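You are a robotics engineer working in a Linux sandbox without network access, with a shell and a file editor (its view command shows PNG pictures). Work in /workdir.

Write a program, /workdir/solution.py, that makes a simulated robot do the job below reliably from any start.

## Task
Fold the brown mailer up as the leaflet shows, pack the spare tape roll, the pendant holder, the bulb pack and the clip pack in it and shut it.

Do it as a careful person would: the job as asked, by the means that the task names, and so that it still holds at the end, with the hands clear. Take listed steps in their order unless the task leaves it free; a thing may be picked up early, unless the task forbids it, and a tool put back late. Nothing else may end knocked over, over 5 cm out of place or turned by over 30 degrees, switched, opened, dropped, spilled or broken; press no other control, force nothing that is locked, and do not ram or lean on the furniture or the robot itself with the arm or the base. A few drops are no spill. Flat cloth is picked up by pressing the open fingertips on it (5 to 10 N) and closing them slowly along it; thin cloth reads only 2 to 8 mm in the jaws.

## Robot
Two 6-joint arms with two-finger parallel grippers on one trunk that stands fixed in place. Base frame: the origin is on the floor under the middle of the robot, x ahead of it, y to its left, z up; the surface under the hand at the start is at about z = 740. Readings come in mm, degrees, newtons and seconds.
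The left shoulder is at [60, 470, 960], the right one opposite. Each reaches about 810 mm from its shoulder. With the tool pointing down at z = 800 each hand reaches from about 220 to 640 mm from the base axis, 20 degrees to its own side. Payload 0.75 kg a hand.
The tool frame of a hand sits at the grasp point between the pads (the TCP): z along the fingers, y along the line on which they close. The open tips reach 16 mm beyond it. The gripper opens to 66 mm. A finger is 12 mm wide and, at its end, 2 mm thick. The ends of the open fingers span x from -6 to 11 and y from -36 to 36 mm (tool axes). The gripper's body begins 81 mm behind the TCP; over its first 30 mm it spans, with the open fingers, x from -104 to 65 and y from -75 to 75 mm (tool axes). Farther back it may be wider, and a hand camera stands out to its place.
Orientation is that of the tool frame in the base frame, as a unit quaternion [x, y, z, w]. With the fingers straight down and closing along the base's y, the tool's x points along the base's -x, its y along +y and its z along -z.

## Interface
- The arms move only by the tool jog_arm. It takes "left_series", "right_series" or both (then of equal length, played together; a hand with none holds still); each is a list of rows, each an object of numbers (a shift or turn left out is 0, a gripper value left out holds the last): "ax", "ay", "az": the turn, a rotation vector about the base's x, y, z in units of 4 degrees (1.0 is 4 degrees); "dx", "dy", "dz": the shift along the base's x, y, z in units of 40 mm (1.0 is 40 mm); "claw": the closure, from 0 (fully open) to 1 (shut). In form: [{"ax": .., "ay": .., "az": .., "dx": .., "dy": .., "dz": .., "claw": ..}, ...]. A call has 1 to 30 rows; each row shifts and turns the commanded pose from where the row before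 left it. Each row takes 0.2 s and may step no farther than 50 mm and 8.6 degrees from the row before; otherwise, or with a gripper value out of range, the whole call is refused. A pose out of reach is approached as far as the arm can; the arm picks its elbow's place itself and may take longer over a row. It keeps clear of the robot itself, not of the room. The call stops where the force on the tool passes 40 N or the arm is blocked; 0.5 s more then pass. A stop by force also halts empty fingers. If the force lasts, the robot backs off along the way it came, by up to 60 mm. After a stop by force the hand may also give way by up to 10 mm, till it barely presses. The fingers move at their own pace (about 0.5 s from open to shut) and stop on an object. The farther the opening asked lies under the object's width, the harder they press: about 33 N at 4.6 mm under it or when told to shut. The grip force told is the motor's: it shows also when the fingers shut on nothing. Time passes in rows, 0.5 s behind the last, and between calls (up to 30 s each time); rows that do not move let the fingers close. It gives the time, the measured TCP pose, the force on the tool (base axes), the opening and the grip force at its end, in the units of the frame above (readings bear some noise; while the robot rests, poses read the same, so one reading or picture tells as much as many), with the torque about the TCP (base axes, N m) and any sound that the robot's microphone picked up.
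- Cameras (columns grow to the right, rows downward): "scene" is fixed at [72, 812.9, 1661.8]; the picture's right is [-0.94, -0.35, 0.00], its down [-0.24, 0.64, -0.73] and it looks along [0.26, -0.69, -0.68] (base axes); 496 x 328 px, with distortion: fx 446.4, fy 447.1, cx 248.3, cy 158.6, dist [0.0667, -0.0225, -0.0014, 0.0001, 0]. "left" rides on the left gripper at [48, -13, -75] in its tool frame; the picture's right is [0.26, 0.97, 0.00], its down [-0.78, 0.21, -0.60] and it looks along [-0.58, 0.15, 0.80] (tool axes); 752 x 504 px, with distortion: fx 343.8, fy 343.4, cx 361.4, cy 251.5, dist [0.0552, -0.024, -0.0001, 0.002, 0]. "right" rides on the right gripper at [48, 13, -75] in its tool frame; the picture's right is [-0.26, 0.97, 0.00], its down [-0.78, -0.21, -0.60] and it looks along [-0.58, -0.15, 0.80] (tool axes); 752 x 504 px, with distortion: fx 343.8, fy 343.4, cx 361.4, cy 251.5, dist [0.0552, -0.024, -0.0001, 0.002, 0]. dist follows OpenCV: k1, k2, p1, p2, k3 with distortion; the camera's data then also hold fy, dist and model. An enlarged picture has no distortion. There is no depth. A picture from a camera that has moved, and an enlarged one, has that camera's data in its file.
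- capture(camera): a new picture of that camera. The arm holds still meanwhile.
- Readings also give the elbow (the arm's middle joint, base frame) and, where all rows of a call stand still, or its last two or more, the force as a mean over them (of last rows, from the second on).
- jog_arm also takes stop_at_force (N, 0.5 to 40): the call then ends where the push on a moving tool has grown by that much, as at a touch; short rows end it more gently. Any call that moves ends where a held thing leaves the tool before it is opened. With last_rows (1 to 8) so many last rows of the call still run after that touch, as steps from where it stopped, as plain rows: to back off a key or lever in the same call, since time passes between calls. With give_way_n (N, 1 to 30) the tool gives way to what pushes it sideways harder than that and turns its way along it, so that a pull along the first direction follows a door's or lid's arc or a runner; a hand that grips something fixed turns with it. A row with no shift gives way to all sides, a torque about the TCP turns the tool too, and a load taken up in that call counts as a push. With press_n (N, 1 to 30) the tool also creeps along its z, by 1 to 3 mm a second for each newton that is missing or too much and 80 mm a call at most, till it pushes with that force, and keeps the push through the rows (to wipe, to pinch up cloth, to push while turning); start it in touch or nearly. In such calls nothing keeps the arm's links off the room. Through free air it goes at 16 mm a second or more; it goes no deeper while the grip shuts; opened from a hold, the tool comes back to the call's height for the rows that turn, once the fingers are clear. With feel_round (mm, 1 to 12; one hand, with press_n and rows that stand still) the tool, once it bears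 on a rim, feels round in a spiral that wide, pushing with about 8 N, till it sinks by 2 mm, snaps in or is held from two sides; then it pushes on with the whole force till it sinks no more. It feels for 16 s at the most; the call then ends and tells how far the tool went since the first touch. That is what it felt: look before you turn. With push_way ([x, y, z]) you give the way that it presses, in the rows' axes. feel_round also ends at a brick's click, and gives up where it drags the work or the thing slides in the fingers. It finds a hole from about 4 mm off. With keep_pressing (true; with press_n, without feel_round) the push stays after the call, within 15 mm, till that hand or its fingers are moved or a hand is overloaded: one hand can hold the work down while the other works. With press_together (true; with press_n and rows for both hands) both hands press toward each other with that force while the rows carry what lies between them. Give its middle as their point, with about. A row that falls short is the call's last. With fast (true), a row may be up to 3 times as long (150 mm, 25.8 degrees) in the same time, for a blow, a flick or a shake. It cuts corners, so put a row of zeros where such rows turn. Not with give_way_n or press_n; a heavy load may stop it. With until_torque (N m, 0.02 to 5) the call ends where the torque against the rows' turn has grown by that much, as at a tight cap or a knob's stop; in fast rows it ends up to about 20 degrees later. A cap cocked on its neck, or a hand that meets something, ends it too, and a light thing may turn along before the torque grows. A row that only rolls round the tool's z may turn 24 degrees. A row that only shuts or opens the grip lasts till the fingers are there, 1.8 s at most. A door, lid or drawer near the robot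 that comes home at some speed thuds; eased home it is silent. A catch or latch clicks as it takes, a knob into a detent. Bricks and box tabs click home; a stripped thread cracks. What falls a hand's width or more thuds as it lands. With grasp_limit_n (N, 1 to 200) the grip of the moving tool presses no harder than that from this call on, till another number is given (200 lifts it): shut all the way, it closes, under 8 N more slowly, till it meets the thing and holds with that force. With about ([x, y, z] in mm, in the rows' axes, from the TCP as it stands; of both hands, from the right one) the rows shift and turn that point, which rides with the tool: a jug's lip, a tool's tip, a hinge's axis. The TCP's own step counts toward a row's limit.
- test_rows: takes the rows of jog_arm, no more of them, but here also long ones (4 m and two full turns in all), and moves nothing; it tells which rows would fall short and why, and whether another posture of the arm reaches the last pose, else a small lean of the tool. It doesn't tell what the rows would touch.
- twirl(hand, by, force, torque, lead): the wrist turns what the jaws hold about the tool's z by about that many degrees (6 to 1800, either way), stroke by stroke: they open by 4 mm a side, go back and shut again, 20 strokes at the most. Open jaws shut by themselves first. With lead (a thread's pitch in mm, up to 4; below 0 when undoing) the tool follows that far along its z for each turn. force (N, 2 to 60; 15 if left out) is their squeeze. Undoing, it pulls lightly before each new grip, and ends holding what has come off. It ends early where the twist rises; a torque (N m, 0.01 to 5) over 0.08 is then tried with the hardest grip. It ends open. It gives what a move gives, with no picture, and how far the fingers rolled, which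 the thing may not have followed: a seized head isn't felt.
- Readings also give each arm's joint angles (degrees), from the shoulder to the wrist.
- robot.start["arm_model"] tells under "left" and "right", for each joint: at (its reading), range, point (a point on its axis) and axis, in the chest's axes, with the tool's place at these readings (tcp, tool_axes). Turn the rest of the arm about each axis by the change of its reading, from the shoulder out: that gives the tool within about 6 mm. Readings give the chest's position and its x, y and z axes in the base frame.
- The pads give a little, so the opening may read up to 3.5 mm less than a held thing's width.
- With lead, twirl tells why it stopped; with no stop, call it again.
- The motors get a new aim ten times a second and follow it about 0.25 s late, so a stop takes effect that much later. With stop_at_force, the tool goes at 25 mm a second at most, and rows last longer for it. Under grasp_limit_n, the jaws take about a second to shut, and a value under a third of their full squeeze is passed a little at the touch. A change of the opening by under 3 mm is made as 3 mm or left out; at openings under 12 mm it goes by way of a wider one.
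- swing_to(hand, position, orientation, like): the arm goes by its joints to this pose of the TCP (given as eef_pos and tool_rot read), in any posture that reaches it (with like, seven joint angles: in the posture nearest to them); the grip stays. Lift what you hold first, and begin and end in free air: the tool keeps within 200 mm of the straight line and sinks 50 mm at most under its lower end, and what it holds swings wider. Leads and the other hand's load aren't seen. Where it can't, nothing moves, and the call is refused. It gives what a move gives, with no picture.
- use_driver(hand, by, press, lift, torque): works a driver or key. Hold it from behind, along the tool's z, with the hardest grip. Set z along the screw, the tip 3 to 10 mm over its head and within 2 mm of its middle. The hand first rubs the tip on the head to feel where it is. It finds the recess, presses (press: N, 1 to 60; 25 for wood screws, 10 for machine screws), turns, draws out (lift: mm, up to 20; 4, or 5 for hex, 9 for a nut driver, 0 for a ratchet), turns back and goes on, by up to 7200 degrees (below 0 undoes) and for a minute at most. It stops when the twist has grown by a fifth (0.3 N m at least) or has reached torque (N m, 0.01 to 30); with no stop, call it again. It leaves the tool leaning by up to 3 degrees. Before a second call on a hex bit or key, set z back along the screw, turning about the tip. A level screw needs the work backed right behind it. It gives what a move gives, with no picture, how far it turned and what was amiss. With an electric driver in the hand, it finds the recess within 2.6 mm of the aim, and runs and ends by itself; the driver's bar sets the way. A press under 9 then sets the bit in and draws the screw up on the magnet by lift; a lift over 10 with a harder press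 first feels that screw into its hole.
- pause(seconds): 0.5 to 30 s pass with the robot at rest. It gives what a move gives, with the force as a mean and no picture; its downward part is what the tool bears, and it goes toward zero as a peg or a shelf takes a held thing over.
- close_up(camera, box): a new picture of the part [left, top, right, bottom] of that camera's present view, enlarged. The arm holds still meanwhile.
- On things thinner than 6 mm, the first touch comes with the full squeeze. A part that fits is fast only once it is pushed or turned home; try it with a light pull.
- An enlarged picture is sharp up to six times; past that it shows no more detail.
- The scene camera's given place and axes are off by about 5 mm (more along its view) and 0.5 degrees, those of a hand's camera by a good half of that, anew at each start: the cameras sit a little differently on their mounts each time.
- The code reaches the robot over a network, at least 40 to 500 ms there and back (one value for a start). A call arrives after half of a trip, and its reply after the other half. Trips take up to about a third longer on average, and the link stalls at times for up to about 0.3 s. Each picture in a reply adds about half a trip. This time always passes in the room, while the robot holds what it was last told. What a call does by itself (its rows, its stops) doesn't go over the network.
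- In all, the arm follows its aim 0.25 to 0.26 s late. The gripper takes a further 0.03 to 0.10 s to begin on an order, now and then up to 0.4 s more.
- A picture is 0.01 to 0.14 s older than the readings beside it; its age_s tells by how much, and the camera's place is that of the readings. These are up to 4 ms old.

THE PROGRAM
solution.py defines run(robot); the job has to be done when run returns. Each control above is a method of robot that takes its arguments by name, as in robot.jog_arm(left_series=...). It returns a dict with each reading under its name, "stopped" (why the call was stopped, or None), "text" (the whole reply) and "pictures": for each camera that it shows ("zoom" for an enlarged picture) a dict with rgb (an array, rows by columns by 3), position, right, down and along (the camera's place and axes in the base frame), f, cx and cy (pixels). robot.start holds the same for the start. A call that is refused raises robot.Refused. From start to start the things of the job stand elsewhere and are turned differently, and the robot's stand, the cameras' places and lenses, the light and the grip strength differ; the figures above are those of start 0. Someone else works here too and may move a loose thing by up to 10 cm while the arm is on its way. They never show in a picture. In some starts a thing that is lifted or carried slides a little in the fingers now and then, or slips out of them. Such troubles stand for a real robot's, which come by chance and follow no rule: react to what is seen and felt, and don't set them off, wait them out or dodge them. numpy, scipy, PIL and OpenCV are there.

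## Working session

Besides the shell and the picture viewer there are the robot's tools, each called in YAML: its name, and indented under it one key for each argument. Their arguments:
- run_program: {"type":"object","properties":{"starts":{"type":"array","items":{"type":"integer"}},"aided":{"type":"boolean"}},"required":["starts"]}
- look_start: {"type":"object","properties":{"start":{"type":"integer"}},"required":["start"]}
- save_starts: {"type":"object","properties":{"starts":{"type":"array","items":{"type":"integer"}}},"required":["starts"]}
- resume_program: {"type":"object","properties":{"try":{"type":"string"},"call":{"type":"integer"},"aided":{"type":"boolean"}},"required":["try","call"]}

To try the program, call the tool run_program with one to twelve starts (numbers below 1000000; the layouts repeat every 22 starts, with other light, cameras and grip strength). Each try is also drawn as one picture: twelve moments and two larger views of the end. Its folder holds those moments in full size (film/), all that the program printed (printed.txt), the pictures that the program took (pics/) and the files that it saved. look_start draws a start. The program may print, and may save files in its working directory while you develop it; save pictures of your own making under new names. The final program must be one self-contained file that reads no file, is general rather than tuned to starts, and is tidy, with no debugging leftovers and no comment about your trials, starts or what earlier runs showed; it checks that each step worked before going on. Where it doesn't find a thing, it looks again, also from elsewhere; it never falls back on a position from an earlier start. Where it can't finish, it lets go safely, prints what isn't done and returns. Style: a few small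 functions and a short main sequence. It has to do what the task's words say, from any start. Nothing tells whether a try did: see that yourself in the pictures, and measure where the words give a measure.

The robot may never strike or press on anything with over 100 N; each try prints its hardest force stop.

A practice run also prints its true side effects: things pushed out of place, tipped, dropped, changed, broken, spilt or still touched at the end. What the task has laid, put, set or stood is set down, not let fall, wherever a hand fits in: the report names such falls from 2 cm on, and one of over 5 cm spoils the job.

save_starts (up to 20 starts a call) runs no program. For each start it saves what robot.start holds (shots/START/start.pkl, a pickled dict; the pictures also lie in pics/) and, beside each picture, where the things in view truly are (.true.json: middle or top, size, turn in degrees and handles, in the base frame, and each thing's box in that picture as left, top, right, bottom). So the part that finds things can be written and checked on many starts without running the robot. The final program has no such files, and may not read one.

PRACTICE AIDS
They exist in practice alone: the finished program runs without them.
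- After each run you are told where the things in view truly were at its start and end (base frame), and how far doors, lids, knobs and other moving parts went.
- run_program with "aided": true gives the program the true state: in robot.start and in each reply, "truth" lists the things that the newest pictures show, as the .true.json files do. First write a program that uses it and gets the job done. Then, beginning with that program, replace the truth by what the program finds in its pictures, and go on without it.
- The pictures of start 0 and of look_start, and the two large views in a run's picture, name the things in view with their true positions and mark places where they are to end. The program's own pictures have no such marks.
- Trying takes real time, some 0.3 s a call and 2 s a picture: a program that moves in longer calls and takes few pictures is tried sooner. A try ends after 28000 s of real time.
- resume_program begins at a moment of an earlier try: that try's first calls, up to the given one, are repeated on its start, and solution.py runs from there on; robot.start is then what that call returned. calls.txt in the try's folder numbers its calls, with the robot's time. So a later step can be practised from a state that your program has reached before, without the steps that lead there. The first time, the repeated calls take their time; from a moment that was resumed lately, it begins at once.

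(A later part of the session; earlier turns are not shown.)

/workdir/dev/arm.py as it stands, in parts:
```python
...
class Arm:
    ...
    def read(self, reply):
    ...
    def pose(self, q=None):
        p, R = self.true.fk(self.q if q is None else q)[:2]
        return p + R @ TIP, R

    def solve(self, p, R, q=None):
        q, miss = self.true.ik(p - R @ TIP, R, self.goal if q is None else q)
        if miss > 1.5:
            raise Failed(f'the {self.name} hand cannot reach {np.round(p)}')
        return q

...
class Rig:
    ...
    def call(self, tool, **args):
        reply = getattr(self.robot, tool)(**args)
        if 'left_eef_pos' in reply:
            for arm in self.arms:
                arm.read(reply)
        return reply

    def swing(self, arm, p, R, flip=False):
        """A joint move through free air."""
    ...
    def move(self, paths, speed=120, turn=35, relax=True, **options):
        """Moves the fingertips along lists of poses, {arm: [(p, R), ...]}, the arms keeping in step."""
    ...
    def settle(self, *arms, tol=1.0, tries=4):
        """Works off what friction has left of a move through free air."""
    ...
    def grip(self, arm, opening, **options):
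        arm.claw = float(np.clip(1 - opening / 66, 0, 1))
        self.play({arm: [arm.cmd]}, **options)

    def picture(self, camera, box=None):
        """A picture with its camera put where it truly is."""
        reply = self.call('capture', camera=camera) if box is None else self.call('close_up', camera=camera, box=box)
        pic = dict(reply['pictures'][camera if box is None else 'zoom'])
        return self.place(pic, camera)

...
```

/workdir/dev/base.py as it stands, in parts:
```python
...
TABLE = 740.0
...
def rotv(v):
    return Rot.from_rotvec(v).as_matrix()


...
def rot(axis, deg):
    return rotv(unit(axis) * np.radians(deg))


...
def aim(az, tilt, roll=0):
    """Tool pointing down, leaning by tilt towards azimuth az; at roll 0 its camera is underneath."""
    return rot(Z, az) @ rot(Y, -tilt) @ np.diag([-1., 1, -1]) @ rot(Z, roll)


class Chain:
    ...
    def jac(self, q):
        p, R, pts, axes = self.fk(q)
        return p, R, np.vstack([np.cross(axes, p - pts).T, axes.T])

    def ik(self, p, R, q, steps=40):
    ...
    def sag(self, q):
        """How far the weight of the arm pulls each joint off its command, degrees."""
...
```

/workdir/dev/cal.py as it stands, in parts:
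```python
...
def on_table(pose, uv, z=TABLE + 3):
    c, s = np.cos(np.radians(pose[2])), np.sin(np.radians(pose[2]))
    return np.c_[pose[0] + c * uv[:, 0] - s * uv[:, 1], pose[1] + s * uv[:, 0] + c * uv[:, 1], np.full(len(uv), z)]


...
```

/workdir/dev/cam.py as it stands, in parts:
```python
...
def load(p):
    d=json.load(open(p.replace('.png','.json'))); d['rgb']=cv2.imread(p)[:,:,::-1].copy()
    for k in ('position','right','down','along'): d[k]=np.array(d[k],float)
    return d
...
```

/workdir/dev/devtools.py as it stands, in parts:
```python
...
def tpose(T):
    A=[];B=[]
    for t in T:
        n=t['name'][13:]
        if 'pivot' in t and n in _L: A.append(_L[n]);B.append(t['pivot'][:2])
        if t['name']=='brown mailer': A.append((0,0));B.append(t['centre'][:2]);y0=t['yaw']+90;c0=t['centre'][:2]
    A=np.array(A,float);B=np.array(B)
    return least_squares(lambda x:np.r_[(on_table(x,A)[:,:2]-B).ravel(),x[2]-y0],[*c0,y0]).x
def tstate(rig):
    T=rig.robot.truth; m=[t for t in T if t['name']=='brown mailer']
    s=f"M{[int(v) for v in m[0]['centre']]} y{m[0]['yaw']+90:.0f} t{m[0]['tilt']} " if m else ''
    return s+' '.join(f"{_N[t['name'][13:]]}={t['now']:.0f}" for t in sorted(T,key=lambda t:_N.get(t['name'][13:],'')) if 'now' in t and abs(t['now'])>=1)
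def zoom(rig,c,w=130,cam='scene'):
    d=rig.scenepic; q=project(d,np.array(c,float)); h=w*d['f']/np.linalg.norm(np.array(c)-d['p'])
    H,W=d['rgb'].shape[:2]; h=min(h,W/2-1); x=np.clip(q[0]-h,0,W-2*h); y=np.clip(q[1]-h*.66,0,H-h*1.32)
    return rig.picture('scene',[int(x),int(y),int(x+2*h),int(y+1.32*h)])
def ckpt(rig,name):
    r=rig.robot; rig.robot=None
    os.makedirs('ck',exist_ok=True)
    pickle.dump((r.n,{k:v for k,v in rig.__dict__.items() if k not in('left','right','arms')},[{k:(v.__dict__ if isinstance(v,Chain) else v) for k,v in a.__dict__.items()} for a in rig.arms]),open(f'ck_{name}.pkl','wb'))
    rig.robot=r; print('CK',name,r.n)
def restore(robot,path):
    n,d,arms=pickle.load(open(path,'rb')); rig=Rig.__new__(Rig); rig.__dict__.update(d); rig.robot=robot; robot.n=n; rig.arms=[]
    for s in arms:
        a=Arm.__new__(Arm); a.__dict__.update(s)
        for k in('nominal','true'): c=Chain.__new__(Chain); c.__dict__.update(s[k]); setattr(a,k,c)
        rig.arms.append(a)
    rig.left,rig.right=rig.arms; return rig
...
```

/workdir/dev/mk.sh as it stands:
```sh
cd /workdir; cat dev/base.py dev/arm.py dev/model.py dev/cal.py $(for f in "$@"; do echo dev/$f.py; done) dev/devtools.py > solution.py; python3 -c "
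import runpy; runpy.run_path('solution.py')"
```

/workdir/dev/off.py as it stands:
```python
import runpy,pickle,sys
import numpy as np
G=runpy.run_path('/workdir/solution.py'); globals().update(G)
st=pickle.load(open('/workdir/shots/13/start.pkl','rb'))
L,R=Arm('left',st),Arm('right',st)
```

View /workdir/runs/015_start13/pics/059_left.png

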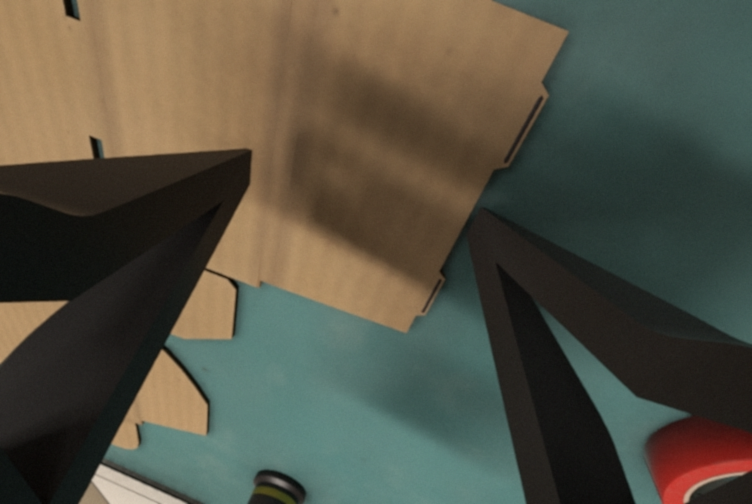

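View /workdir/v/top.png

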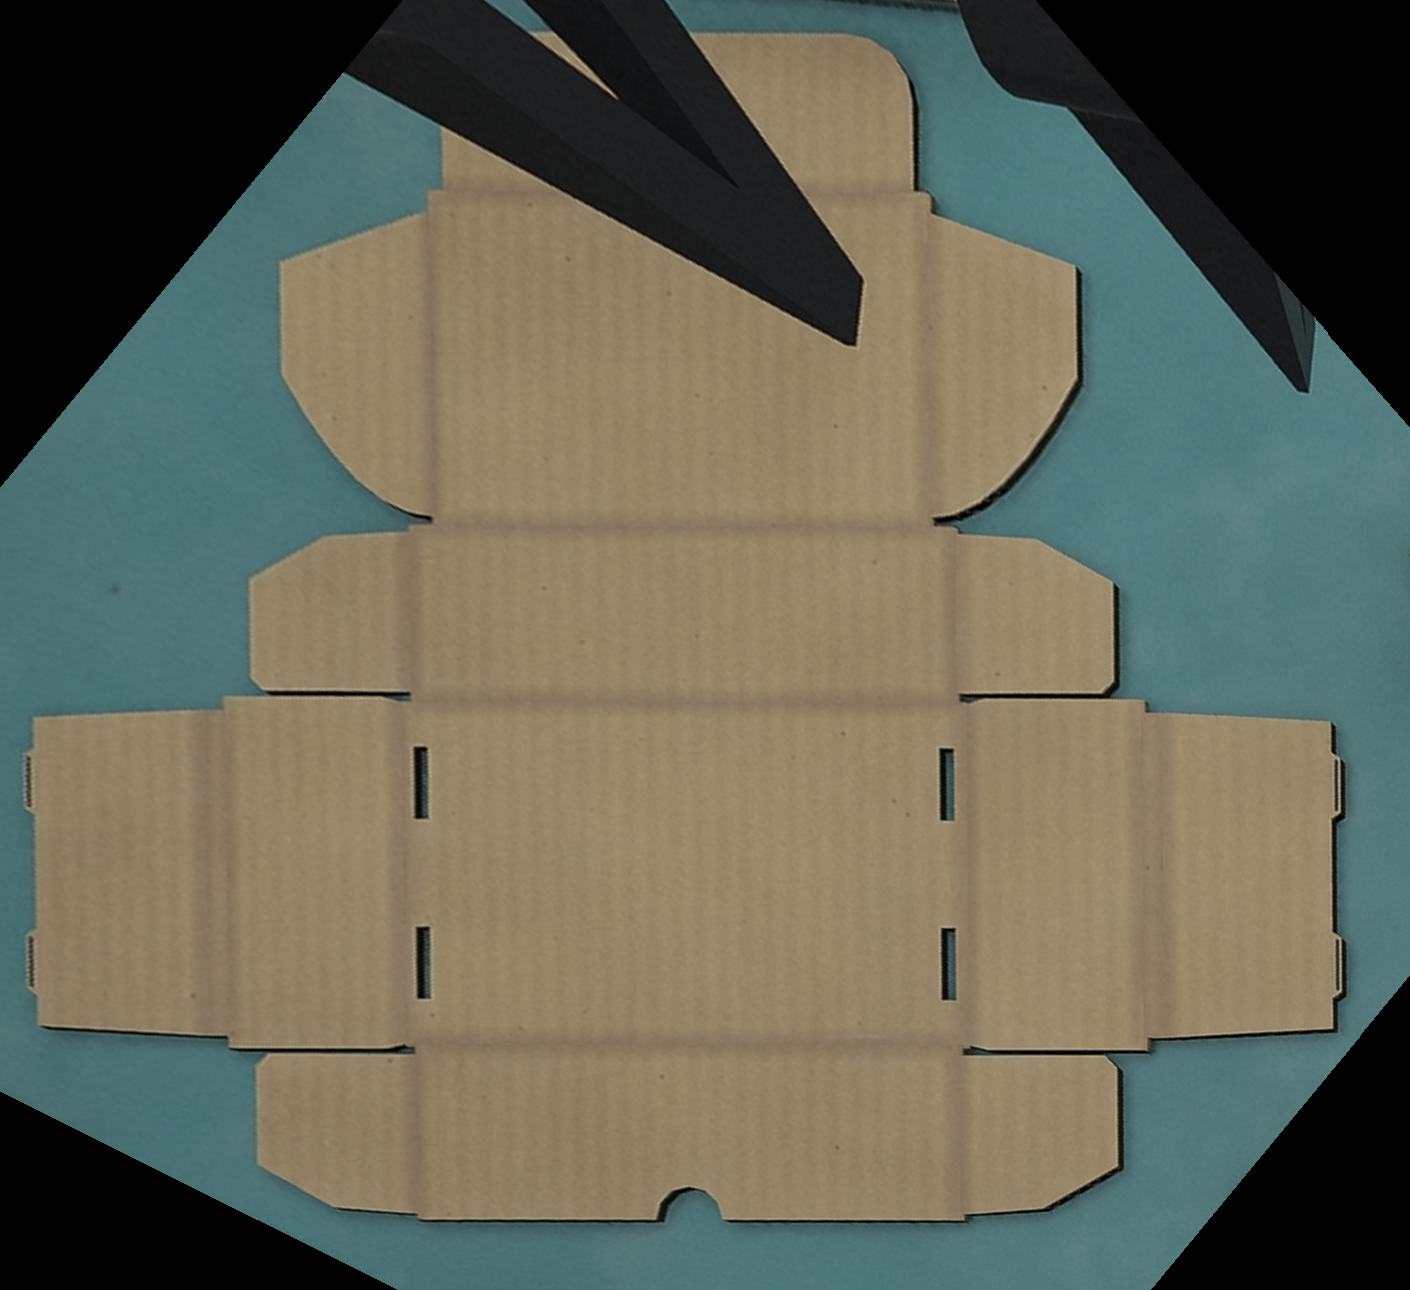

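```bash
cd /workdir && cat > dev/exp5.py <<'EOF'
def main(robot):
    rig=restore(robot,'/workdir/runs/009_start13/ck_cal.pkl'); pose=rig.pose; yaw=pose[2]
    L,R=rig.arms
    P=lambda u,v,z: on_table(pose,np.array([[u,v]],float),TABLE+z)[0]
    M=lambda p: rot(Z,-yaw)@(p-P(0,0,0))
    U=rot(Z,yaw)@X
    def f(a,dz,va=151.5):
        Rl=rot(U,a-2.6)@aim(yaw,0,0)
        return P(0,va,3+dz)+Rl[:,1]*33,Rl
    def rep(z=True):
        rig.picture('left'); p,Rl=L.pose(); h=L.opening/2*Rl[:,1]
        print(robot.n,L.opening,M(p-h),M(p+h),L.force,tstate(rig))
        if z: zoom(rig,P(0,180,30),110)
    rig.swing(L,*f(0,60)); rig.move({L:[f(0,6)]}); rig.settle(L,tol=.6); rep(0)
    rig.move({L:[f(0,-9)]},speed=40,relax=False); rep(); ckpt(rig,'press')
    rig.grip(L,0,grasp_limit_n=5); rep()
    for a in (15,30,45,60):
        rig.move({L:[f(a,-9)]},turn=30,relax=False); rep()
    rig.grip(L,66); rep()
    rig.move({L:[f(30,100)]}); rep()
    rig.call('pause',seconds=10); rep()
EOF
sh dev/mk.sh exp5
```

```text
(no output)
```

resume_program:
  try: "009_start13"
  call: 33
  aided: true

```text
start 13: the program ran to its end; ended at 83 s after 32 calls; force stops 0; side effects: none; picture: runs/016_start13/film.png
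truly, at the start (base frame, mm): brown mailer middle [342.0, -2.0, 741.0], turned -79.0 degrees; spare tape roll middle [335.0, 346.0, 748.0], turned 62.0 degrees; brown mailer inside top [346.0, -1.0, 743.0], turned -79.0 degrees; pendant holder middle [542.0, 233.0, 756.0], turned -69.0 degrees; bulb pack middle [413.0, -310.0, 755.0], turned -80.0 degrees; clip pack middle [509.0, -315.0, 751.0], turned -84.0 degrees; brown mailer right outer wall middle [366.0, -122.0, 741.0], turned to -0.0 degrees (shut 90.0, open 0.0); brown mailer right front ear middle [282.0, -131.0, 741.0], turned to -0.0 degrees (shut 90.0, open 0.0); brown mailer right wall top middle [372.0, -154.0, 741.0], turned to 0.0 degrees (shut 90.0, open 0.0); brown mailer right inner wall middle [378.0, -185.0, 741.0], turned to 0.0 degrees (shut 90.0, open 0.0); brown mailer right back ear middle [447.0, -98.0, 741.0], turned to 0.0 degrees (shut 90.0, open 0.0); brown mailer front wall middle [259.0, -18.0, 741.0], turned to 0.0 degrees (shut 90.0, open 0.0); brown mailer back wall middle [427.0, 14.0, 741.0], turned to -0.0 degrees (shut 90.0, open 0.0); brown mailer right lid wing middle [529.0, -71.0, 741.0], turned to 0.0 degrees (shut 90.0, open 0.0); brown mailer left front ear middle [238.0, 95.0, 741.0], turned to -0.0 degrees (shut 90.0, open 0.0); brown mailer left outer wall middle [319.0, 118.0, 741.0], turned to -0.0 degrees (shut 90.0, open 0.0)
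truly, at the end (base frame, mm): brown mailer middle [340.0, 5.0, 742.0], turned -80.0 degrees; spare tape roll middle [335.0, 346.0, 748.0], turned 62.0 degrees; brown mailer inside top [344.0, 5.0, 743.0], turned -80.0 degrees; pendant holder middle [542.0, 233.0, 756.0], turned -69.0 degrees; bulb pack middle [413.0, -310.0, 755.0], turned -80.0 degrees; clip pack middle [509.0, -315.0, 751.0], turned -84.0 degrees; brown mailer left wall top middle [313.0, 157.0, 742.0], turned to -0.1 degrees (shut 90.0, open 0.0); brown mailer left inner wall middle [307.0, 188.0, 743.0], turned to -0.2 degrees (shut 90.0, open 0.0); brown mailer left outer wall middle [319.0, 125.0, 742.0], turned to 0.6 degrees (shut 90.0, open 0.0); brown mailer left back ear middle [403.0, 133.0, 742.0], turned to 0.2 degrees (shut 90.0, open 0.0); brown mailer left front ear middle [237.0, 103.0, 742.0], turned to -0.0 degrees (shut 90.0, open 0.0); brown mailer left lid wing middle [490.0, 137.0, 742.0], turned to 0.0 degrees (shut 90.0, open 0.0); brown mailer back wall middle [425.0, 20.0, 742.0], turned to -0.1 degrees (shut 90.0, open 0.0); brown mailer lid middle [507.0, 35.0, 742.0], turned to 0.0 degrees (shut 90.0, open 0.0); brown mailer right outer wall middle [362.0, -116.0, 742.0], turned to -0.0 degrees (shut 90.0, open 0.0); brown mailer right back ear middle [443.0, -93.0, 742.0], turned to 0.9 degrees (shut 90.0, open 0.0)
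truly, parts that move: brown mailer right outer wall turns from 90 (shut) to 0 (open) degrees: -0 at the start, -0 to -0 on the way, -0 at the end; brown mailer right front ear turns from 90 (shut) to 0 (open) degrees: -0 at the start, -0 to -0 on the way, -0 at the end; brown mailer right wall top turns from 90 (shut) to 0 (open) degrees: 0 at the start, 0 to 0 on the way, 0 at the end; brown mailer right inner wall turns from 90 (shut) to 0 (open) degrees: 0 at the start, 0 to 0 on the way, 0 at the end; brown mailer right back ear turns from 90 (shut) to 0 (open) degrees: 0 at the start, 0 to 0.9 on the way, 0.9 at the end; brown mailer front wall turns from 90 (shut) to 0 (open) degrees: 0 at the start, -0.1 to 0 on the way, -0.1 at the end; brown mailer back wall turns from 90 (shut) to 0 (open) degrees: -0 at the start, -0.1 to -0 on the way, -0.1 at the end; brown mailer right lid wing turns from 90 (shut) to 0 (open) degrees: 0 at the start, 0 to 0 on the way, 0 at the end
38 65.9 [  0.5 151.7   8.8] [  0.2 217.5   5.6] [-1.   0.9 -2.1] M[342, -2, 741] y11 t0 
40 65.9 [  0.1 152.    2.1] [ -0.2 217.9  -0.8] [-9.8 14.4 28.5] M[342, -2, 741] y11 t0 
CK press 41
43 65.9 [  0.2 152.    2.1] [ -0.  217.8  -0.9] [-11.8  13.4  31.8] M[342, -2, 742] y11 t0 
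46 52.4 [  2.1 150.6   2.6] [  2.  202.   12.6] [-2.1  1.5  8.1] M[343, -3, 742] y11 t0 
49 28.5 [  0.6 167.4   4.6] [  0.4 192.8  17.6] [-4.3  5.1  1.4] M[340, 7, 742] y10 t0 
52 0.0 [  2.1 174.3  18.9] [  2.1 174.3  18.9] [-4.1  6.4  1.5] M[340, 7, 742] y10 t0 
55 0.0 [  0.8 167.7  24.9] [  0.8 167.7  24.9] [-4.7  8.4  3.3] M[340, 7, 742] y10 t0 
58 63.1 [  0.7 152.7   3.3] [  1.  185.9  56.9] [-1.4  4.3 12.7] M[340, 6, 742] y10 t0 
61 65.5 [  0.7 150.7 102.4] [  1.  208.9 132.6] [ 3.2 -3.3 -0.5] M[340, 5, 742] y10 t0 
64 65.5 [  0.9 150.4 103.2] [  1.1 208.7 133.1] [ 0.5 -2.  -0.9] M[340, 5, 742] y10 t0
```

```bash
cd /workdir && cat > dev/exp5.py <<'EOF'
def main(robot):
    rig=restore(robot,'/workdir/runs/016_start13/ck_press.pkl'); pose=rig.pose; yaw=pose[2]
    L,R=rig.arms
    P=lambda u,v,z: on_table(pose,np.array([[u,v]],float),TABLE+z)[0]
    M=lambda p: rot(Z,-yaw)@(p-P(0,0,0))
    U=rot(Z,yaw)@X
    def f(a,dz,va=151.5):
        Rl=rot(U,a-2.6)@aim(yaw,0,0)
        return P(0,va,3+dz)+Rl[:,1]*32,Rl
    def rep(z=True):
        rig.picture('left'); p,Rl=L.pose(); h=L.opening/2*Rl[:,1]
        print(robot.n,L.opening,M(p-h),M(p+h),L.force,tstate(rig))
        if z: zoom(rig,P(0,180,30),110)
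    rig.move({L:[f(0,-4)]},speed=40,relax=True); rep(0)
    rig.grip(L,60,grasp_limit_n=20); rep(0)
    rig.grip(L,0,grasp_limit_n=6); rep(0)
    for a in (5,15,30,45,60):
        rig.move({L:[f(a,-9)]},turn=30,relax=False); rep()
    rig.grip(L,66); rep()
    rig.move({L:[f(30,100)]}); rep()
    rig.call('pause',seconds=10); rep()
EOF
sh dev/mk.sh exp5
```

```text
(no output)
```

resume_program:
  try: "016_start13"
  call: 41
  aided: true

```text
start 13: the program ran to its end; ended at 85 s after 30 calls; force stops 0; side effects: none; picture: runs/017_start13/film.png
truly, at the start (base frame, mm): brown mailer middle [342.0, -2.0, 741.0], turned -79.0 degrees; spare tape roll middle [335.0, 346.0, 748.0], turned 62.0 degrees; brown mailer inside top [346.0, -1.0, 743.0], turned -79.0 degrees; pendant holder middle [542.0, 233.0, 756.0], turned -69.0 degrees; bulb pack middle [413.0, -310.0, 755.0], turned -80.0 degrees; clip pack middle [509.0, -315.0, 751.0], turned -84.0 degrees; brown mailer right outer wall middle [366.0, -122.0, 741.0], turned to -0.0 degrees (shut 90.0, open 0.0); brown mailer right front ear middle [282.0, -131.0, 741.0], turned to -0.0 degrees (shut 90.0, open 0.0); brown mailer right wall top middle [372.0, -154.0, 741.0], turned to 0.0 degrees (shut 90.0, open 0.0); brown mailer right inner wall middle [378.0, -185.0, 741.0], turned to 0.0 degrees (shut 90.0, open 0.0); brown mailer right back ear middle [447.0, -98.0, 741.0], turned to 0.0 degrees (shut 90.0, open 0.0); brown mailer front wall middle [259.0, -18.0, 741.0], turned to 0.0 degrees (shut 90.0, open 0.0); brown mailer back wall middle [427.0, 14.0, 741.0], turned to -0.0 degrees (shut 90.0, open 0.0); brown mailer right lid wing middle [529.0, -71.0, 741.0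], turned to 0.0 degrees (shut 90.0, open 0.0); brown mailer left front ear middle [238.0, 95.0, 741.0], turned to -0.0 degrees (shut 90.0, open 0.0); brown mailer left outer wall middle [319.0, 118.0, 741.0], turned to -0.0 degrees (shut 90.0, open 0.0)
truly, at the end (base frame, mm): brown mailer middle [349.0, -34.0, 742.0], turned -77.0 degrees; spare tape roll middle [335.0, 346.0, 748.0], turned 62.0 degrees; pendant holder middle [542.0, 233.0, 756.0], turned -69.0 degrees; bulb pack middle [413.0, -310.0, 755.0], turned -80.0 degrees; clip pack middle [509.0, -315.0, 751.0], turned -84.0 degrees; brown mailer left inner wall middle [306.0, 147.0, 743.0], turned to 1.2 degrees (shut 90.0, open 0.0); brown mailer left wall top middle [313.0, 116.0, 742.0], turned to 1.2 degrees (shut 90.0, open 0.0); brown mailer left outer wall middle [320.0, 85.0, 742.0], turned to 0.4 degrees (shut 90.0, open 0.0); brown mailer left back ear middle [404.0, 97.0, 742.0], turned to 0.0 degrees (shut 90.0, open 0.0); brown mailer left lid wing middle [491.0, 105.0, 742.0], turned to -0.0 degrees (shut 90.0, open 0.0); brown mailer back wall middle [432.0, -15.0, 742.0], turned to -0.2 degrees (shut 90.0, open 0.0); brown mailer lid middle [514.0, 5.0, 742.0], turned to 0.3 degrees (shut 90.0, open 0.0); brown mailer tuck flap middle [592.0, 23.0, 742.0], turned to 0.1 degrees (shut 90.0, open 0.0); brown mailer right outer wall middle [377.0, -154.0, 742.0], turned to 0.4 degrees (shut 90.0, open 0.0); brown mailer right back ear middle [457.0, -127.0, 742.0], turned to 0.5 degrees (shut 90.0, open 0.0); brown mailer right inner wall middle [392.0, -216.0, 742.0], turned to 0.0 degrees (shut 90.0, open 0.0)
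truly, parts that move: brown mailer right outer wall turns from 90 (shut) to 0 (open) degrees: -0 at the start, -0 to 0.4 on the way, 0.4 at the end; brown mailer right front ear turns from 90 (shut) to 0 (open) degrees: -0 at the start, -0 to -0 on the way, -0 at the end; brown mailer right wall top turns from 90 (shut) to 0 (open) degrees: 0 at the start, 0 to 0 on the way, 0 at the end; brown mailer right inner wall turns from 90 (shut) to 0 (open) degrees: 0 at the start, 0 to 0 on the way, 0 at the end; brown mailer right back ear turns from 90 (shut) to 0 (open) degrees: 0 at the start, 0 to 0.5 on the way, 0.5 at the end; brown mailer front wall turns from 90 (shut) to 0 (open) degrees: 0 at the start, 0 to 0.1 on the way, 0.1 at the end; brown mailer back wall turns from 90 (shut) to 0 (open) degrees: -0 at the start, -0.2 to -0 on the way, -0.2 at the end; brown mailer right lid wing turns from 90 (shut) to 0 (open) degrees: 0 at the start, 0 to 0 on the way, 0 at the end
43 65.9 [  0.6 147.    3.9] [  1.  212.8   0.3] [ 1.1 -1.3  0.6] M[343, -3, 742] y11 t0 
45 60.0 [  0.8 149.8   3.7] [  0.9 209.7   0.4] [-0.8  0.8  1.1] M[344, -6, 742] y11 t0 
47 0.0 [  1.6 180.7   2.1] [  1.6 180.7   2.1] [-0.2  1.5  0.7] M[350, -35, 742] y13 t0 
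49 0.0 [  1.9 181.1   1.9] [  1.9 181.1   1.9] [-6.4  8.  14.3] M[350, -35, 742] y13 t0 
52 0.0 [  1.1 181.5   2.7] [  1.1 181.5   2.7] [-3.7  4.9  2.3] M[350, -35, 742] y13 t0 
55 0.0 [  0.8 178.7  10.7] [  0.8 178.7  10.7] [-3.5  5.9  2.4] M[350, -35, 742] y13 t0 
58 0.0 [  0.5 172.3  18.1] [  0.5 172.3  18.1] [-3.9  6.8  2.4] M[350, -35, 742] y13 t0 
61 0.0 [  0.3 167.2  24. ] [  0.3 167.2  24. ] [-5.5  9.1  2.8] M[350, -35, 742] y13 t0 
64 63.3 [  1.1 152.1   3.5] [  1.5 185.5  57.3] [-4.   9.1 13.7] M[350, -36, 742] y13 t0 
67 65.9 [  0.1 150.6 102.1] [  0.2 209.1 132.4] [ 0.   0.5 -1. ] M[349, -34, 742] y13 t0 fearL=1 innerL=1 topL=1
70 65.9 [  0.3 149.9 103.6] [  0.3 208.5 133.7] [-0.8  2.1 -0.8] M[349, -34, 742] y13 t0 fearL=1 innerL=1 topL=1
```

```bash
cd /workdir && cat dev/stiff.py; python3 -c "
import pickle
L=pickle.load(open('runs/016_start13/log.pkl','rb'))
for n,k,a,o in L:
    if n==39: print(o['text']); print([k for k in o])
"
```

```text
import sys; sys.path.insert(0,'/workdir/dev')
from base import *
np.set_printoptions(precision=2,suppress=True,linewidth=170)
D=[]
for run in ('runs/007_start21','runs/007_start12'):
    L=pickle.load(open(run+'/log.pkl','rb')); st=L[0][1]
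    for h in ('left','right'):
        ch=Chain(st['arm_model'][h],np.array(st['chest position']))
        for tag,r in L:
            if tag[0]=='swing' and tag[1]==h:
                q=np.array(r[h+'_joint angles'])[JOINTS]; qc,e=ch.ik(tag[2],tag[3],q)
                D.append((ch.jac(q)[2],qc-q,ch.sag(q),np.array(r[h+'_force']),np.array(r[h+'_wrist_torque'])))
S=np.r_[1e-3,1e-3,1e-3,1,1,1]
for name in ('inv6','ls3of6','first3'):
    A=[];b=[];A2=[];b2=[]
    for J,e,sag,F,T in D:
        Jm=J*S[:,None]
        M={'inv6':np.linalg.inv(Jm.T)[:3],'ls3of6':np.linalg.pinv(Jm[:3].T),'first3':np.c_[np.linalg.inv(Jm[:3,:3].T),np.zeros((3,3))]}[name]
        A.append(np.c_[M*e,(M*sag)[:,1:5]]);b.append(F)
    A=np.vstack(A);b=np.hstack(b);s=np.linalg.lstsq(A,b,rcond=None)[0];print(name,np.std(b),np.std(b-A@s),s[:6]*57.3,s[6:]/s[1:5])
for lam in (0.02,0.05,0.1,0.2):
  for w in (0.1,0.3,1):
    A=[];b=[]
    for J,e,sag,F,T in D:
        Jm=J*S[:,None]*np.r_[1,1,1,w,w,w][:,None]
        M=np.linalg.solve(Jm@Jm.T+lam**2*np.eye(6),Jm)*np.r_[1,1,1,w*5,w*5,w*5][:,None]
        A.append(np.c_[M*e,(M*sag)[:,1:5]]);b.append(np.r_[F,T*5])
    A=np.vstack(A);b=np.hstack(b);s=np.linalg.lstsq(A,b,rcond=None)[0];print(lam,w,(b-A@s).reshape(-1,6).std(0),s[:6]*57.3,s[6:]/s[1:5])
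time_s: 54.7
left_eef_pos: [309.7, 184.3, 757.7]
left_tool_rot: [-0.069, 0.998, -0.015, -0.001]
left_force: [-9.8, 14.4, 28.5]
left_wrist_torque: [0.85, 0.52, 0.13]
left_opening: 65.9
left_grasp_force: 0.6
left_joint angles: [48.3, 28.1, 0.0, 114.7, 1.9, 35.9, 54.6]
left_elbow: [189.0, 325.0, 1196.0]
right_eef_pos: [329.5, -428.7, 1016.2]
right_tool_rot: [0.032, 0.999, 0.0, -0.013]
right_force: [3.5, 1.1, 0.4]
right_wrist_torque: [0.07, -0.08, -0.01]
right_opening: 65.9
right_grasp_force: 0.0
right_joint angles: [8.5, -14.6, 0.0, 114.1, 0.3, 82.1, 12.0]
right_elbow: [41.9, -473.1, 1265.1]
left joints allow a turn about the tool's z of: [230.0, -120.0]
chest position: [-0.4, -0.0, 960.0]
chest axes: [[1.0, 0.0, 0.0005], [0.0, 1.0, -0.0001], [-0.0005, 0.0001, 1.0]]
['stopped', 'text', 'time_s', 'left_eef_pos', 'left_tool_rot', 'left_force', 'left_wrist_torque', 'left_opening', 'left_grasp_force', 'left_joint angles', 'left_elbow', 'right_eef_pos', 'right_tool_rot', 'right_force', 'right_wrist_torque', 'right_opening', 'right_grasp_force', 'right_joint angles', 'right_elbow', "left joints allow a turn about the tool's z of", 'chest position', 'chest axes', 'truth']
```

```bash
cd /workdir && python3 dev/stiff.py 2>&1 | cut -c1-200; cat runs/009_start13/printed.txt | cut -c1-150
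```

```text
/workdir/dev/stiff.py:20: RuntimeWarning: invalid value encountered in divide
  A=np.vstack(A);b=np.hstack(b);s=np.linalg.lstsq(A,b,rcond=None)[0];print(name,np.std(b),np.std(b-A@s),s[:6]*57.3,s[6:]/s[1:5])
inv6 4.224344541530148 1.154473133591345 [-39.46 -58.12 -76.63   2.05  23.5    1.21] [ 0.67  0.52 65.52  7.23]
ls3of6 4.224344541530148 1.6776653439627172 [   -11.89    -34.41   -258.01    -91.64    -14.79 -24880.74] [ 0.63  0.43 -1.34  8.4 ]
first3 4.224344541530148 1.6820548098314219 [   7.07  -27.84 -147.51    0.      0.      0.  ] [0.36 0.44 0.    nan]
0.02 0.1 [1.51 2.36 1.06 2.48 1.7  0.99] [-38.03 -43.15 -62.51   1.    36.13  -0.03] [ 0.65  0.47 11.63  5.3 ]
0.02 0.3 [1.64 2.57 1.05 2.56 1.72 0.98] [-38.54 -42.57 -50.82   1.24  32.16  -0.23] [0.64 0.48 7.35 5.18]
0.02 1 [1.66 2.6  1.05 2.57 1.72 0.97] [-38.47 -42.5  -49.27   1.27  31.65  -0.27] [0.64 0.48 6.83 5.15]
0.05 0.1 [1.2  1.91 1.16 2.   1.45 0.96] [ -27.27  -45.28 -116.59   -1.45   46.47   -1.1 ] [ 0.66  0.47 -7.06  5.61]
0.05 0.3 [1.47 2.33 1.05 2.48 1.72 1.03] [-37.38 -43.92 -69.81   0.19  35.79   0.53] [ 0.64  0.42 16.22  5.54]
0.05 1 [1.54 2.43 1.04 2.54 1.75 1.02] [-36.87 -43.56 -61.93   0.14  33.01   0.44] [0.64 0.4  8.92 5.61]
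0.1 0.1 [1.13 1.89 1.09 1.15 0.83 0.69] [ -11.34  -48.28 -216.01  -10.54   16.52   -8.79] [ 0.68  0.47 -1.56 11.16]
0.1 0.3 [1.25 2.06 1.05 2.15 1.59 1.11] [ -34.    -47.28 -126.3    -1.93   41.27    0.83] [0.64 0.41 8.35 5.66]
0.1 1 [1.38 2.29 1.04 2.39 1.72 1.15] [ -33.92  -45.01 -102.57   -3.13   35.93    1.88] [0.63 0.37 8.51 5.67]
0.2 0.1 [1.16 2.09 0.82 0.44 0.34 0.4 ] [ -19.19  -69.05 -389.17  -35.44  -63.57  -24.48] [ 0.75  0.48 -1.71  2.27]
0.2 0.3 [1.14 1.96 0.86 1.27 1.   1.06] [ -23.39  -65.03 -306.57   -8.57   13.39   -7.83] [ 0.72  0.42  4.15 10.92]
0.2 1 [1.26 2.21 0.95 1.94 1.45 1.42] [ -21.66  -58.46 -242.25  -12.17   20.37   -2.2 ] [0.7  0.33 5.57 6.86]
[342.4  -2.   10.9]
[  7.3 -20.6   0.1   6.9   0.    0.8]
the left hand cannot reach [319. 128. 893.]
the left hand cannot reach [392.  92. 893.]
left 7 0.93 [ 0.1 -0.1 -0.3  0.4 -0.5  3.1 -1.7  1.5 -2.9  0.5  0.2 -1.  -0.9  0.6 -0.3  1.4 -0.1]
the right hand cannot reach [ 338. -132.  893.]
the right hand cannot reach [411. -96. 893.]
right 7 0.81 [-0.1  0.5 -0.3 -0.5 -1.7 -3.4 -9.2 -1.4  1.3  0.2  0.3  3.   0.4 -1.9  1.2 -2.  -0.1]
CK cal 33
[-0.   1.3  1. ] [-0.8 -0.1 -0.1] 38
[ 0.  -1.1  2.1] [ 0.9 -0.1 -0.8] 43
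[ 0.6 -1.1  2.7] [-0.6  0.3 -0. ] 45
[ 1.4 -0.7  3.6] [-0.5  0.   0.1] 47
8 [ 1.5 -1.6 11.7] [-2.3  1.2  3.4]
4 [ 0.5 -1.3  7.4] [-3.7  3.7  3.7]
0 [ 1.2 -2.6  7.4] [-5.   5.2 10.1]
-4 [ 2.9 -4.6  6.9] [-6.3  7.  12.2]
-8 [ 4.3 -6.6  7. ] [-6.8  7.7 18.1]
-4 [ 3.5 -5.1  7.1] [ 4.1 -4.7  2.3]
0 [ 1.7 -2.7  7.4] [ 3.1 -4.5  0.7]
4 [ 0.8 -1.   7.3] [ 4.2 -4.5 -1.2]
8 [-0.3  0.3  7.1] [ 3.5 -4.3 -4.1]
[-0.1 -0.3  2. ] [0.7 0.  0.1] 61
[ 1.  -0.   2.1] [ 0.3 -0.1 -0. ] 64
[ 0.6 -0.9  1.7] [0.2 0.3 0.3] 67
[1.6 1.3 3.2] [-0.2  0.5 -0.5] 70
8 [ 3.1  3.3 13. ] [-0.7 -1.7  2.5]
4 [2.7 2.6 8. ] [-2.7 -2.8  3.2]
0 [3.  3.2 7.6] [-4.5 -4.1  7.1]
-4 [4.  4.2 7.4] [-5.6 -6.7 12.2]
-8 [5.  5.6 7.4] [-6.6 -8.1 16.6]
-4 [4.2 4.4 7.5] [6.1 5.6 2.3]
0 [2.9 2.6 7.5] [ 4.6  5.2 -0.2]
4 [1.4 1.  7.6] [ 4.2  4.4 -1.8]
8 [-0.8 -1.1  7.3] [ 4.8  4.  -4.6]
```

```bash
cd /workdir && cat > dev/stiff2.py <<'EOF'
import sys; sys.path.insert(0,'/workdir/dev')
from off import *
np.set_printoptions(precision=2,suppress=True,linewidth=170)
D=[]
for run in ('009','016','014','013','012'):
    log=pickle.load(open(f'runs/{run}_start13/log.pkl','rb')); C={}
    for n,k,a,o in log:
        if k=='swing_to': C[a['hand']]=[np.array(a['position']),Rot.from_quat(a['orientation']).as_matrix()]
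        if k=='jog_arm':
            for h in ('left','right'):
                if h in C:
                    for r in a.get(h+'_series',[]):
                        C[h][0]=C[h][0]+40*np.array([r['dx'],r['dy'],r['dz']]); C[h][1]=rotv(np.radians(4)*np.array([r['ax'],r['ay'],r['az']]))@C[h][1]
        if o.get('stopped') or 'out of reach' in o['text']: C={}
        if k in('swing_to','jog_arm'):
            for h,arm in (('left',L),('right',R)):
                if h in C and (a.get('hand')==h or h+'_series' in a):
                    arm.read(o); qc,e=arm.nominal.ik(C[h][0],C[h][1],arm.q)
                    J=arm.nominal.jac(arm.q)[2]*np.r_[1e-3,1e-3,1e-3,1,1,1][:,None]
                    D.append((J.T@np.r_[o[h+'_force'],o[h+'_wrist_torque']],qc-arm.q,arm.nominal.sag(arm.q),J,np.r_[o[h+'_force'],o[h+'_wrist_torque']]))
T,E,S=(np.array([d[i] for d in D]) for i in range(3)); print(len(D))
for j in range(6):
    A=np.c_[E[:,j],S[:,j],np.ones(len(E))]; s=np.linalg.lstsq(A,T[:,j],rcond=None)[0]
    print(j,s*[57.3,1,1],np.std(T[:,j]),np.std(T[:,j]-A@s),np.abs(E[:,j]).max())
EOF
python3 dev/stiff2.py
```

```text
98
0 [-55.34   0.    -0.01] 0.3767208301105335 0.3502189173655137 0.37448597933424566
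1 [-79.55  -0.72  -0.76] 1.8300768824850504 1.3660837371818029 2.4774273295898723
2 [-180.88   -4.86    0.76] 1.4317657921979015 0.7890869318314867 1.0942425889599008
3 [-14.64  -0.87  -0.03] 0.22437177868956254 0.20735259864151037 0.9391206599169735
4 [-96.15  -3.02   0.08] 1.0181159776383149 0.8083422909388658 1.557341956580224
5 [-1.68  0.   -0.  ] 0.049463847742399716 0.04818904216211362 1.1835356567906956
```

```bash
cd /workdir && cat >> dev/stiff2.py <<'EOF'
W=np.array([d[4] for d in D]); Js=[d[3] for d in D]
def model(x,kind):
    out=[]
    for e,s,J in zip(E,S,Js):
        tau=-x[:6]*np.radians(e+np.r_[0,x[6],x[7],x[8],x[9],0]*s)
        if kind==0:
            w=np.r_[1,1,1,[x[10]]*3]; Jm=J*w[:,None]
            out.append(np.linalg.solve(Jm@Jm.T+x[11]**2*np.eye(6),Jm@tau)*w)
        if kind==1:
            Jv,Jw=J[:3],J[3:]
            F=np.linalg.solve(Jv@Jv.T+x[11]**2*np.eye(3),Jv@tau); out.append(np.r_[F,x[10]*np.linalg.solve(Jw@Jw.T,Jw@(tau-Jv.T@F))])
    return np.array(out)
for kind in (0,1):
    f=least_squares(lambda x:((model(x,kind)-W)*[1,1,1,5,5,5]).ravel(),[80,80,80,10,10,10,1,1,1,1,1,.03],loss='soft_l1')
    print(kind,f.x,(model(f.x,kind)-W).std(0),W.std(0))
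EOF
python3 dev/stiff2.py | tail -2
```

```text
0 [ 6.53 65.04 56.81  0.34 37.5   0.41  0.88  0.59  0.6   1.32 -0.   -0.  ] [2.13 2.66 4.18 0.18 0.17 0.09] [3.47 4.31 6.22 0.2  0.14 0.07]
1 [79.98 80.33 80.41 10.02 10.23 10.    0.88  0.57  1.02  1.13 -0.03  0.  ] [2.11 2.44 4.06 0.2  0.14 0.07] [3.47 4.31 6.22 0.2  0.14 0.07]
```

```bash
cd /workdir && cat > /tmp/a.py <<'EOF'
exec(open('/workdir/dev/stiff2.py').read().split('T,E,S=')[0])
for d in D[22:34]+D[44:54]: print(d[1],d[0],d[4])
EOF
python3 /tmp/a.py
```

```text
[-0.01 -1.25 -0.4  -0.25 -0.11  0.5 ] [ 0.08  0.8   1.03 -0.12  0.18  0.03] [-1.4   1.4  -1.2  -0.03 -0.09  0.09]
[-0.08 -1.05 -0.26  0.17 -0.09 -0.15] [ 0.13 -0.54 -0.11 -0.03  0.11 -0.05] [-0.5   0.4   1.4   0.04 -0.02 -0.05]
[ 0.09 -1.26 -0.58 -0.23  0.2   0.45] [-0.01  0.77  1.08 -0.17  0.17  0.01] [-1.5   1.7  -1.1  -0.03 -0.13  0.09]
[-0.07 -1.19 -0.16  0.17 -0.1  -0.05] [ 0.06  0.04 -0.36  0.01 -0.18 -0.03] [ 0.7  -1.1  -0.5   0.05 -0.04 -0.01]
[ 0.13 -1.41 -0.24  0.37 -0.29 -0.05] [ 0.29  0.64  1.42 -0.15  0.45  0.04] [-2.8   2.3  -0.3  -0.02 -0.11  0.11]
[-0.06 -1.4  -0.22  0.46  0.22 -0.55] [-0.04  0.46 -0.59  0.09 -0.31 -0.  ] [ 1.9  -2.2  -1.9  -0.02  0.08 -0.05]
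[-0.12 -1.   -0.35  0.3   0.15 -0.53] [ 0.19  0.14  0.09 -0.09 -0.01 -0.09] [-0.3  -0.1  -0.4   0.   -0.11 -0.04]
[ 0.06 -1.34 -0.35 -0.   -0.27  0.07] [-0.13  0.51  0.56 -0.09  0.14  0.02] [-0.3   0.9  -0.6   0.02  0.06 -0.01]
[ 0.06 -0.91 -0.4  -0.09  0.05  0.16] [ 0.38  0.42  0.76 -0.08  0.25 -0.01] [-1.8   1.   -0.3  -0.04 -0.11  0.05]
[-0.14 -1.28 -0.33  0.72  0.05 -0.74] [-0.26  0.44 -0.56  0.06 -0.29  0.01] [ 2.2  -1.9  -1.8   0.03  0.15 -0.07]
[-0.13  0.15 -0.91  0.21  0.14 -0.11] [ 0.66 -1.06  0.22  0.04  0.61 -0.01] [-2.3   1.2   3.4   0.06  0.13 -0.09]
[-0.12  0.15 -0.93  0.3  -0.11 -0.19] [ 0.51 -0.67  1.24 -0.15  0.9  -0.03] [-3.7   3.7   3.7   0.03  0.11 -0.1 ]
[-0.01 -0.97 -0.49  0.3  -0.05 -0.33] [ 0.23  0.47  1.11 -0.22  0.4  -0.05] [-2.1  -2.   -0.1  -0.01 -0.07  0.02]
[ 0.   -1.31 -0.35  0.1   0.18  0.36] [ 0.03  1.04  0.61 -0.1  -0.07  0.01] [-0.3   0.   -2.3   0.03 -0.11 -0.08]
[-0.03 -1.06 -0.42  0.44  0.17 -0.25] [-0.02  0.18  0.5  -0.1   0.23 -0.03] [-0.8  -1.2   0.1   0.03  0.03  0.05]
[-0.03 -1.29 -0.2   0.04 -0.14 -0.15] [-0.15 -0.03 -0.6   0.11 -0.27  0.02] [ 1.6   1.4  -0.5   0.    0.08  0.02]
[-0.   -1.41 -0.21  0.45 -0.13 -0.25] [-0.32  0.54  0.17 -0.09 -0.1   0.  ] [ 0.8  -0.1  -1.2  -0.01  0.04  0.02]
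[ 0.1  -1.1  -0.59  0.1   0.05 -0.09] [ 0.4   0.49  0.73 -0.01  0.33  0.03] [-1.6  -0.7  -0.4   0.04  0.02 -0.03]
[ 0.09 -1.17 -0.52  0.19  0.07  0.21] [-0.24  0.71  0.7  -0.13  0.06  0.03] [-0.5  -1.2  -1.1   0.04 -0.05 -0.06]
[-0.01 -1.48 -0.06  0.59 -0.34 -0.39] [ 0.16  0.51  0.39 -0.01  0.01  0.03] [-0.7  -0.1  -1.    0.05 -0.1  -0.09]
[-0.04 -1.16 -0.05  0.66 -0.13 -0.45] [ 0.08  0.72 -0.05  0.07 -0.12  0.04] [ 0.9   1.4  -1.9   0.02  0.09  0.  ]
[-0.04 -1.2  -0.51  0.25  0.07 -0.25] [ 0.56  1.32  2.04 -0.25  0.67  0.03] [-3.9  -2.9  -1.    0.02 -0.13 -0.11]
```

```bash
cd /workdir && cat > dev/exp5.py <<'EOF'
def main(robot):
    rig=restore(robot,'/workdir/runs/009_start13/ck_cal.pkl'); pose=rig.pose
    L,R=rig.arms
    P=lambda u,v,z: on_table(pose,np.array([[u,v]],float),TABLE+z)[0]
    M=lambda p: rot(Z,-pose[2])@(p-P(0,0,0))
    def f(a,dz,va=150.5,w=33):
        Rl=rot(rot(Z,pose[2])@X,a)@aim(pose[2],0,0)
        return P(0,va,3+dz)+Rl[:,1]*w,Rl
    def rep(z=True):
        rig.picture('left'); p,Rl=L.pose(); h=L.opening/2*Rl[:,1]
        print(robot.n,L.opening,M(p-h),M(p+h),L.force,tstate(rig))
        if z: zoom(rig,P(0,180,30),110)
    rig.swing(L,*f(0,60))
    for a0,dz,lim in ((-1.8,-7,6),(-1.8,-7,12),(-2.6,-10,9)):
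        print('--',a0,dz,lim)
        rig.move({L:[f(a0,6,151.5)]}); rig.settle(L,tol=.6)
        rig.move({L:[f(a0,dz,151.5)]},speed=40,relax=False); rep(0)
        rig.grip(L,60,grasp_limit_n=lim); rep(0)
        rig.grip(L,0,grasp_limit_n=lim); rep(0)
        w=L.opening/2; va=215.4-L.opening
        for a in (10,30,50):
            rig.move({L:[f(a,dz-2,va,w)]},turn=30,relax=False); rep(a==30)
        rig.grip(L,66,grasp_limit_n=200)
        rig.move({L:[f(30,60),f(0,60)]}); rep(0); pose[:]=tpose(robot.truth)
EOF
sh dev/mk.sh exp5
```

```text
(no output)
```

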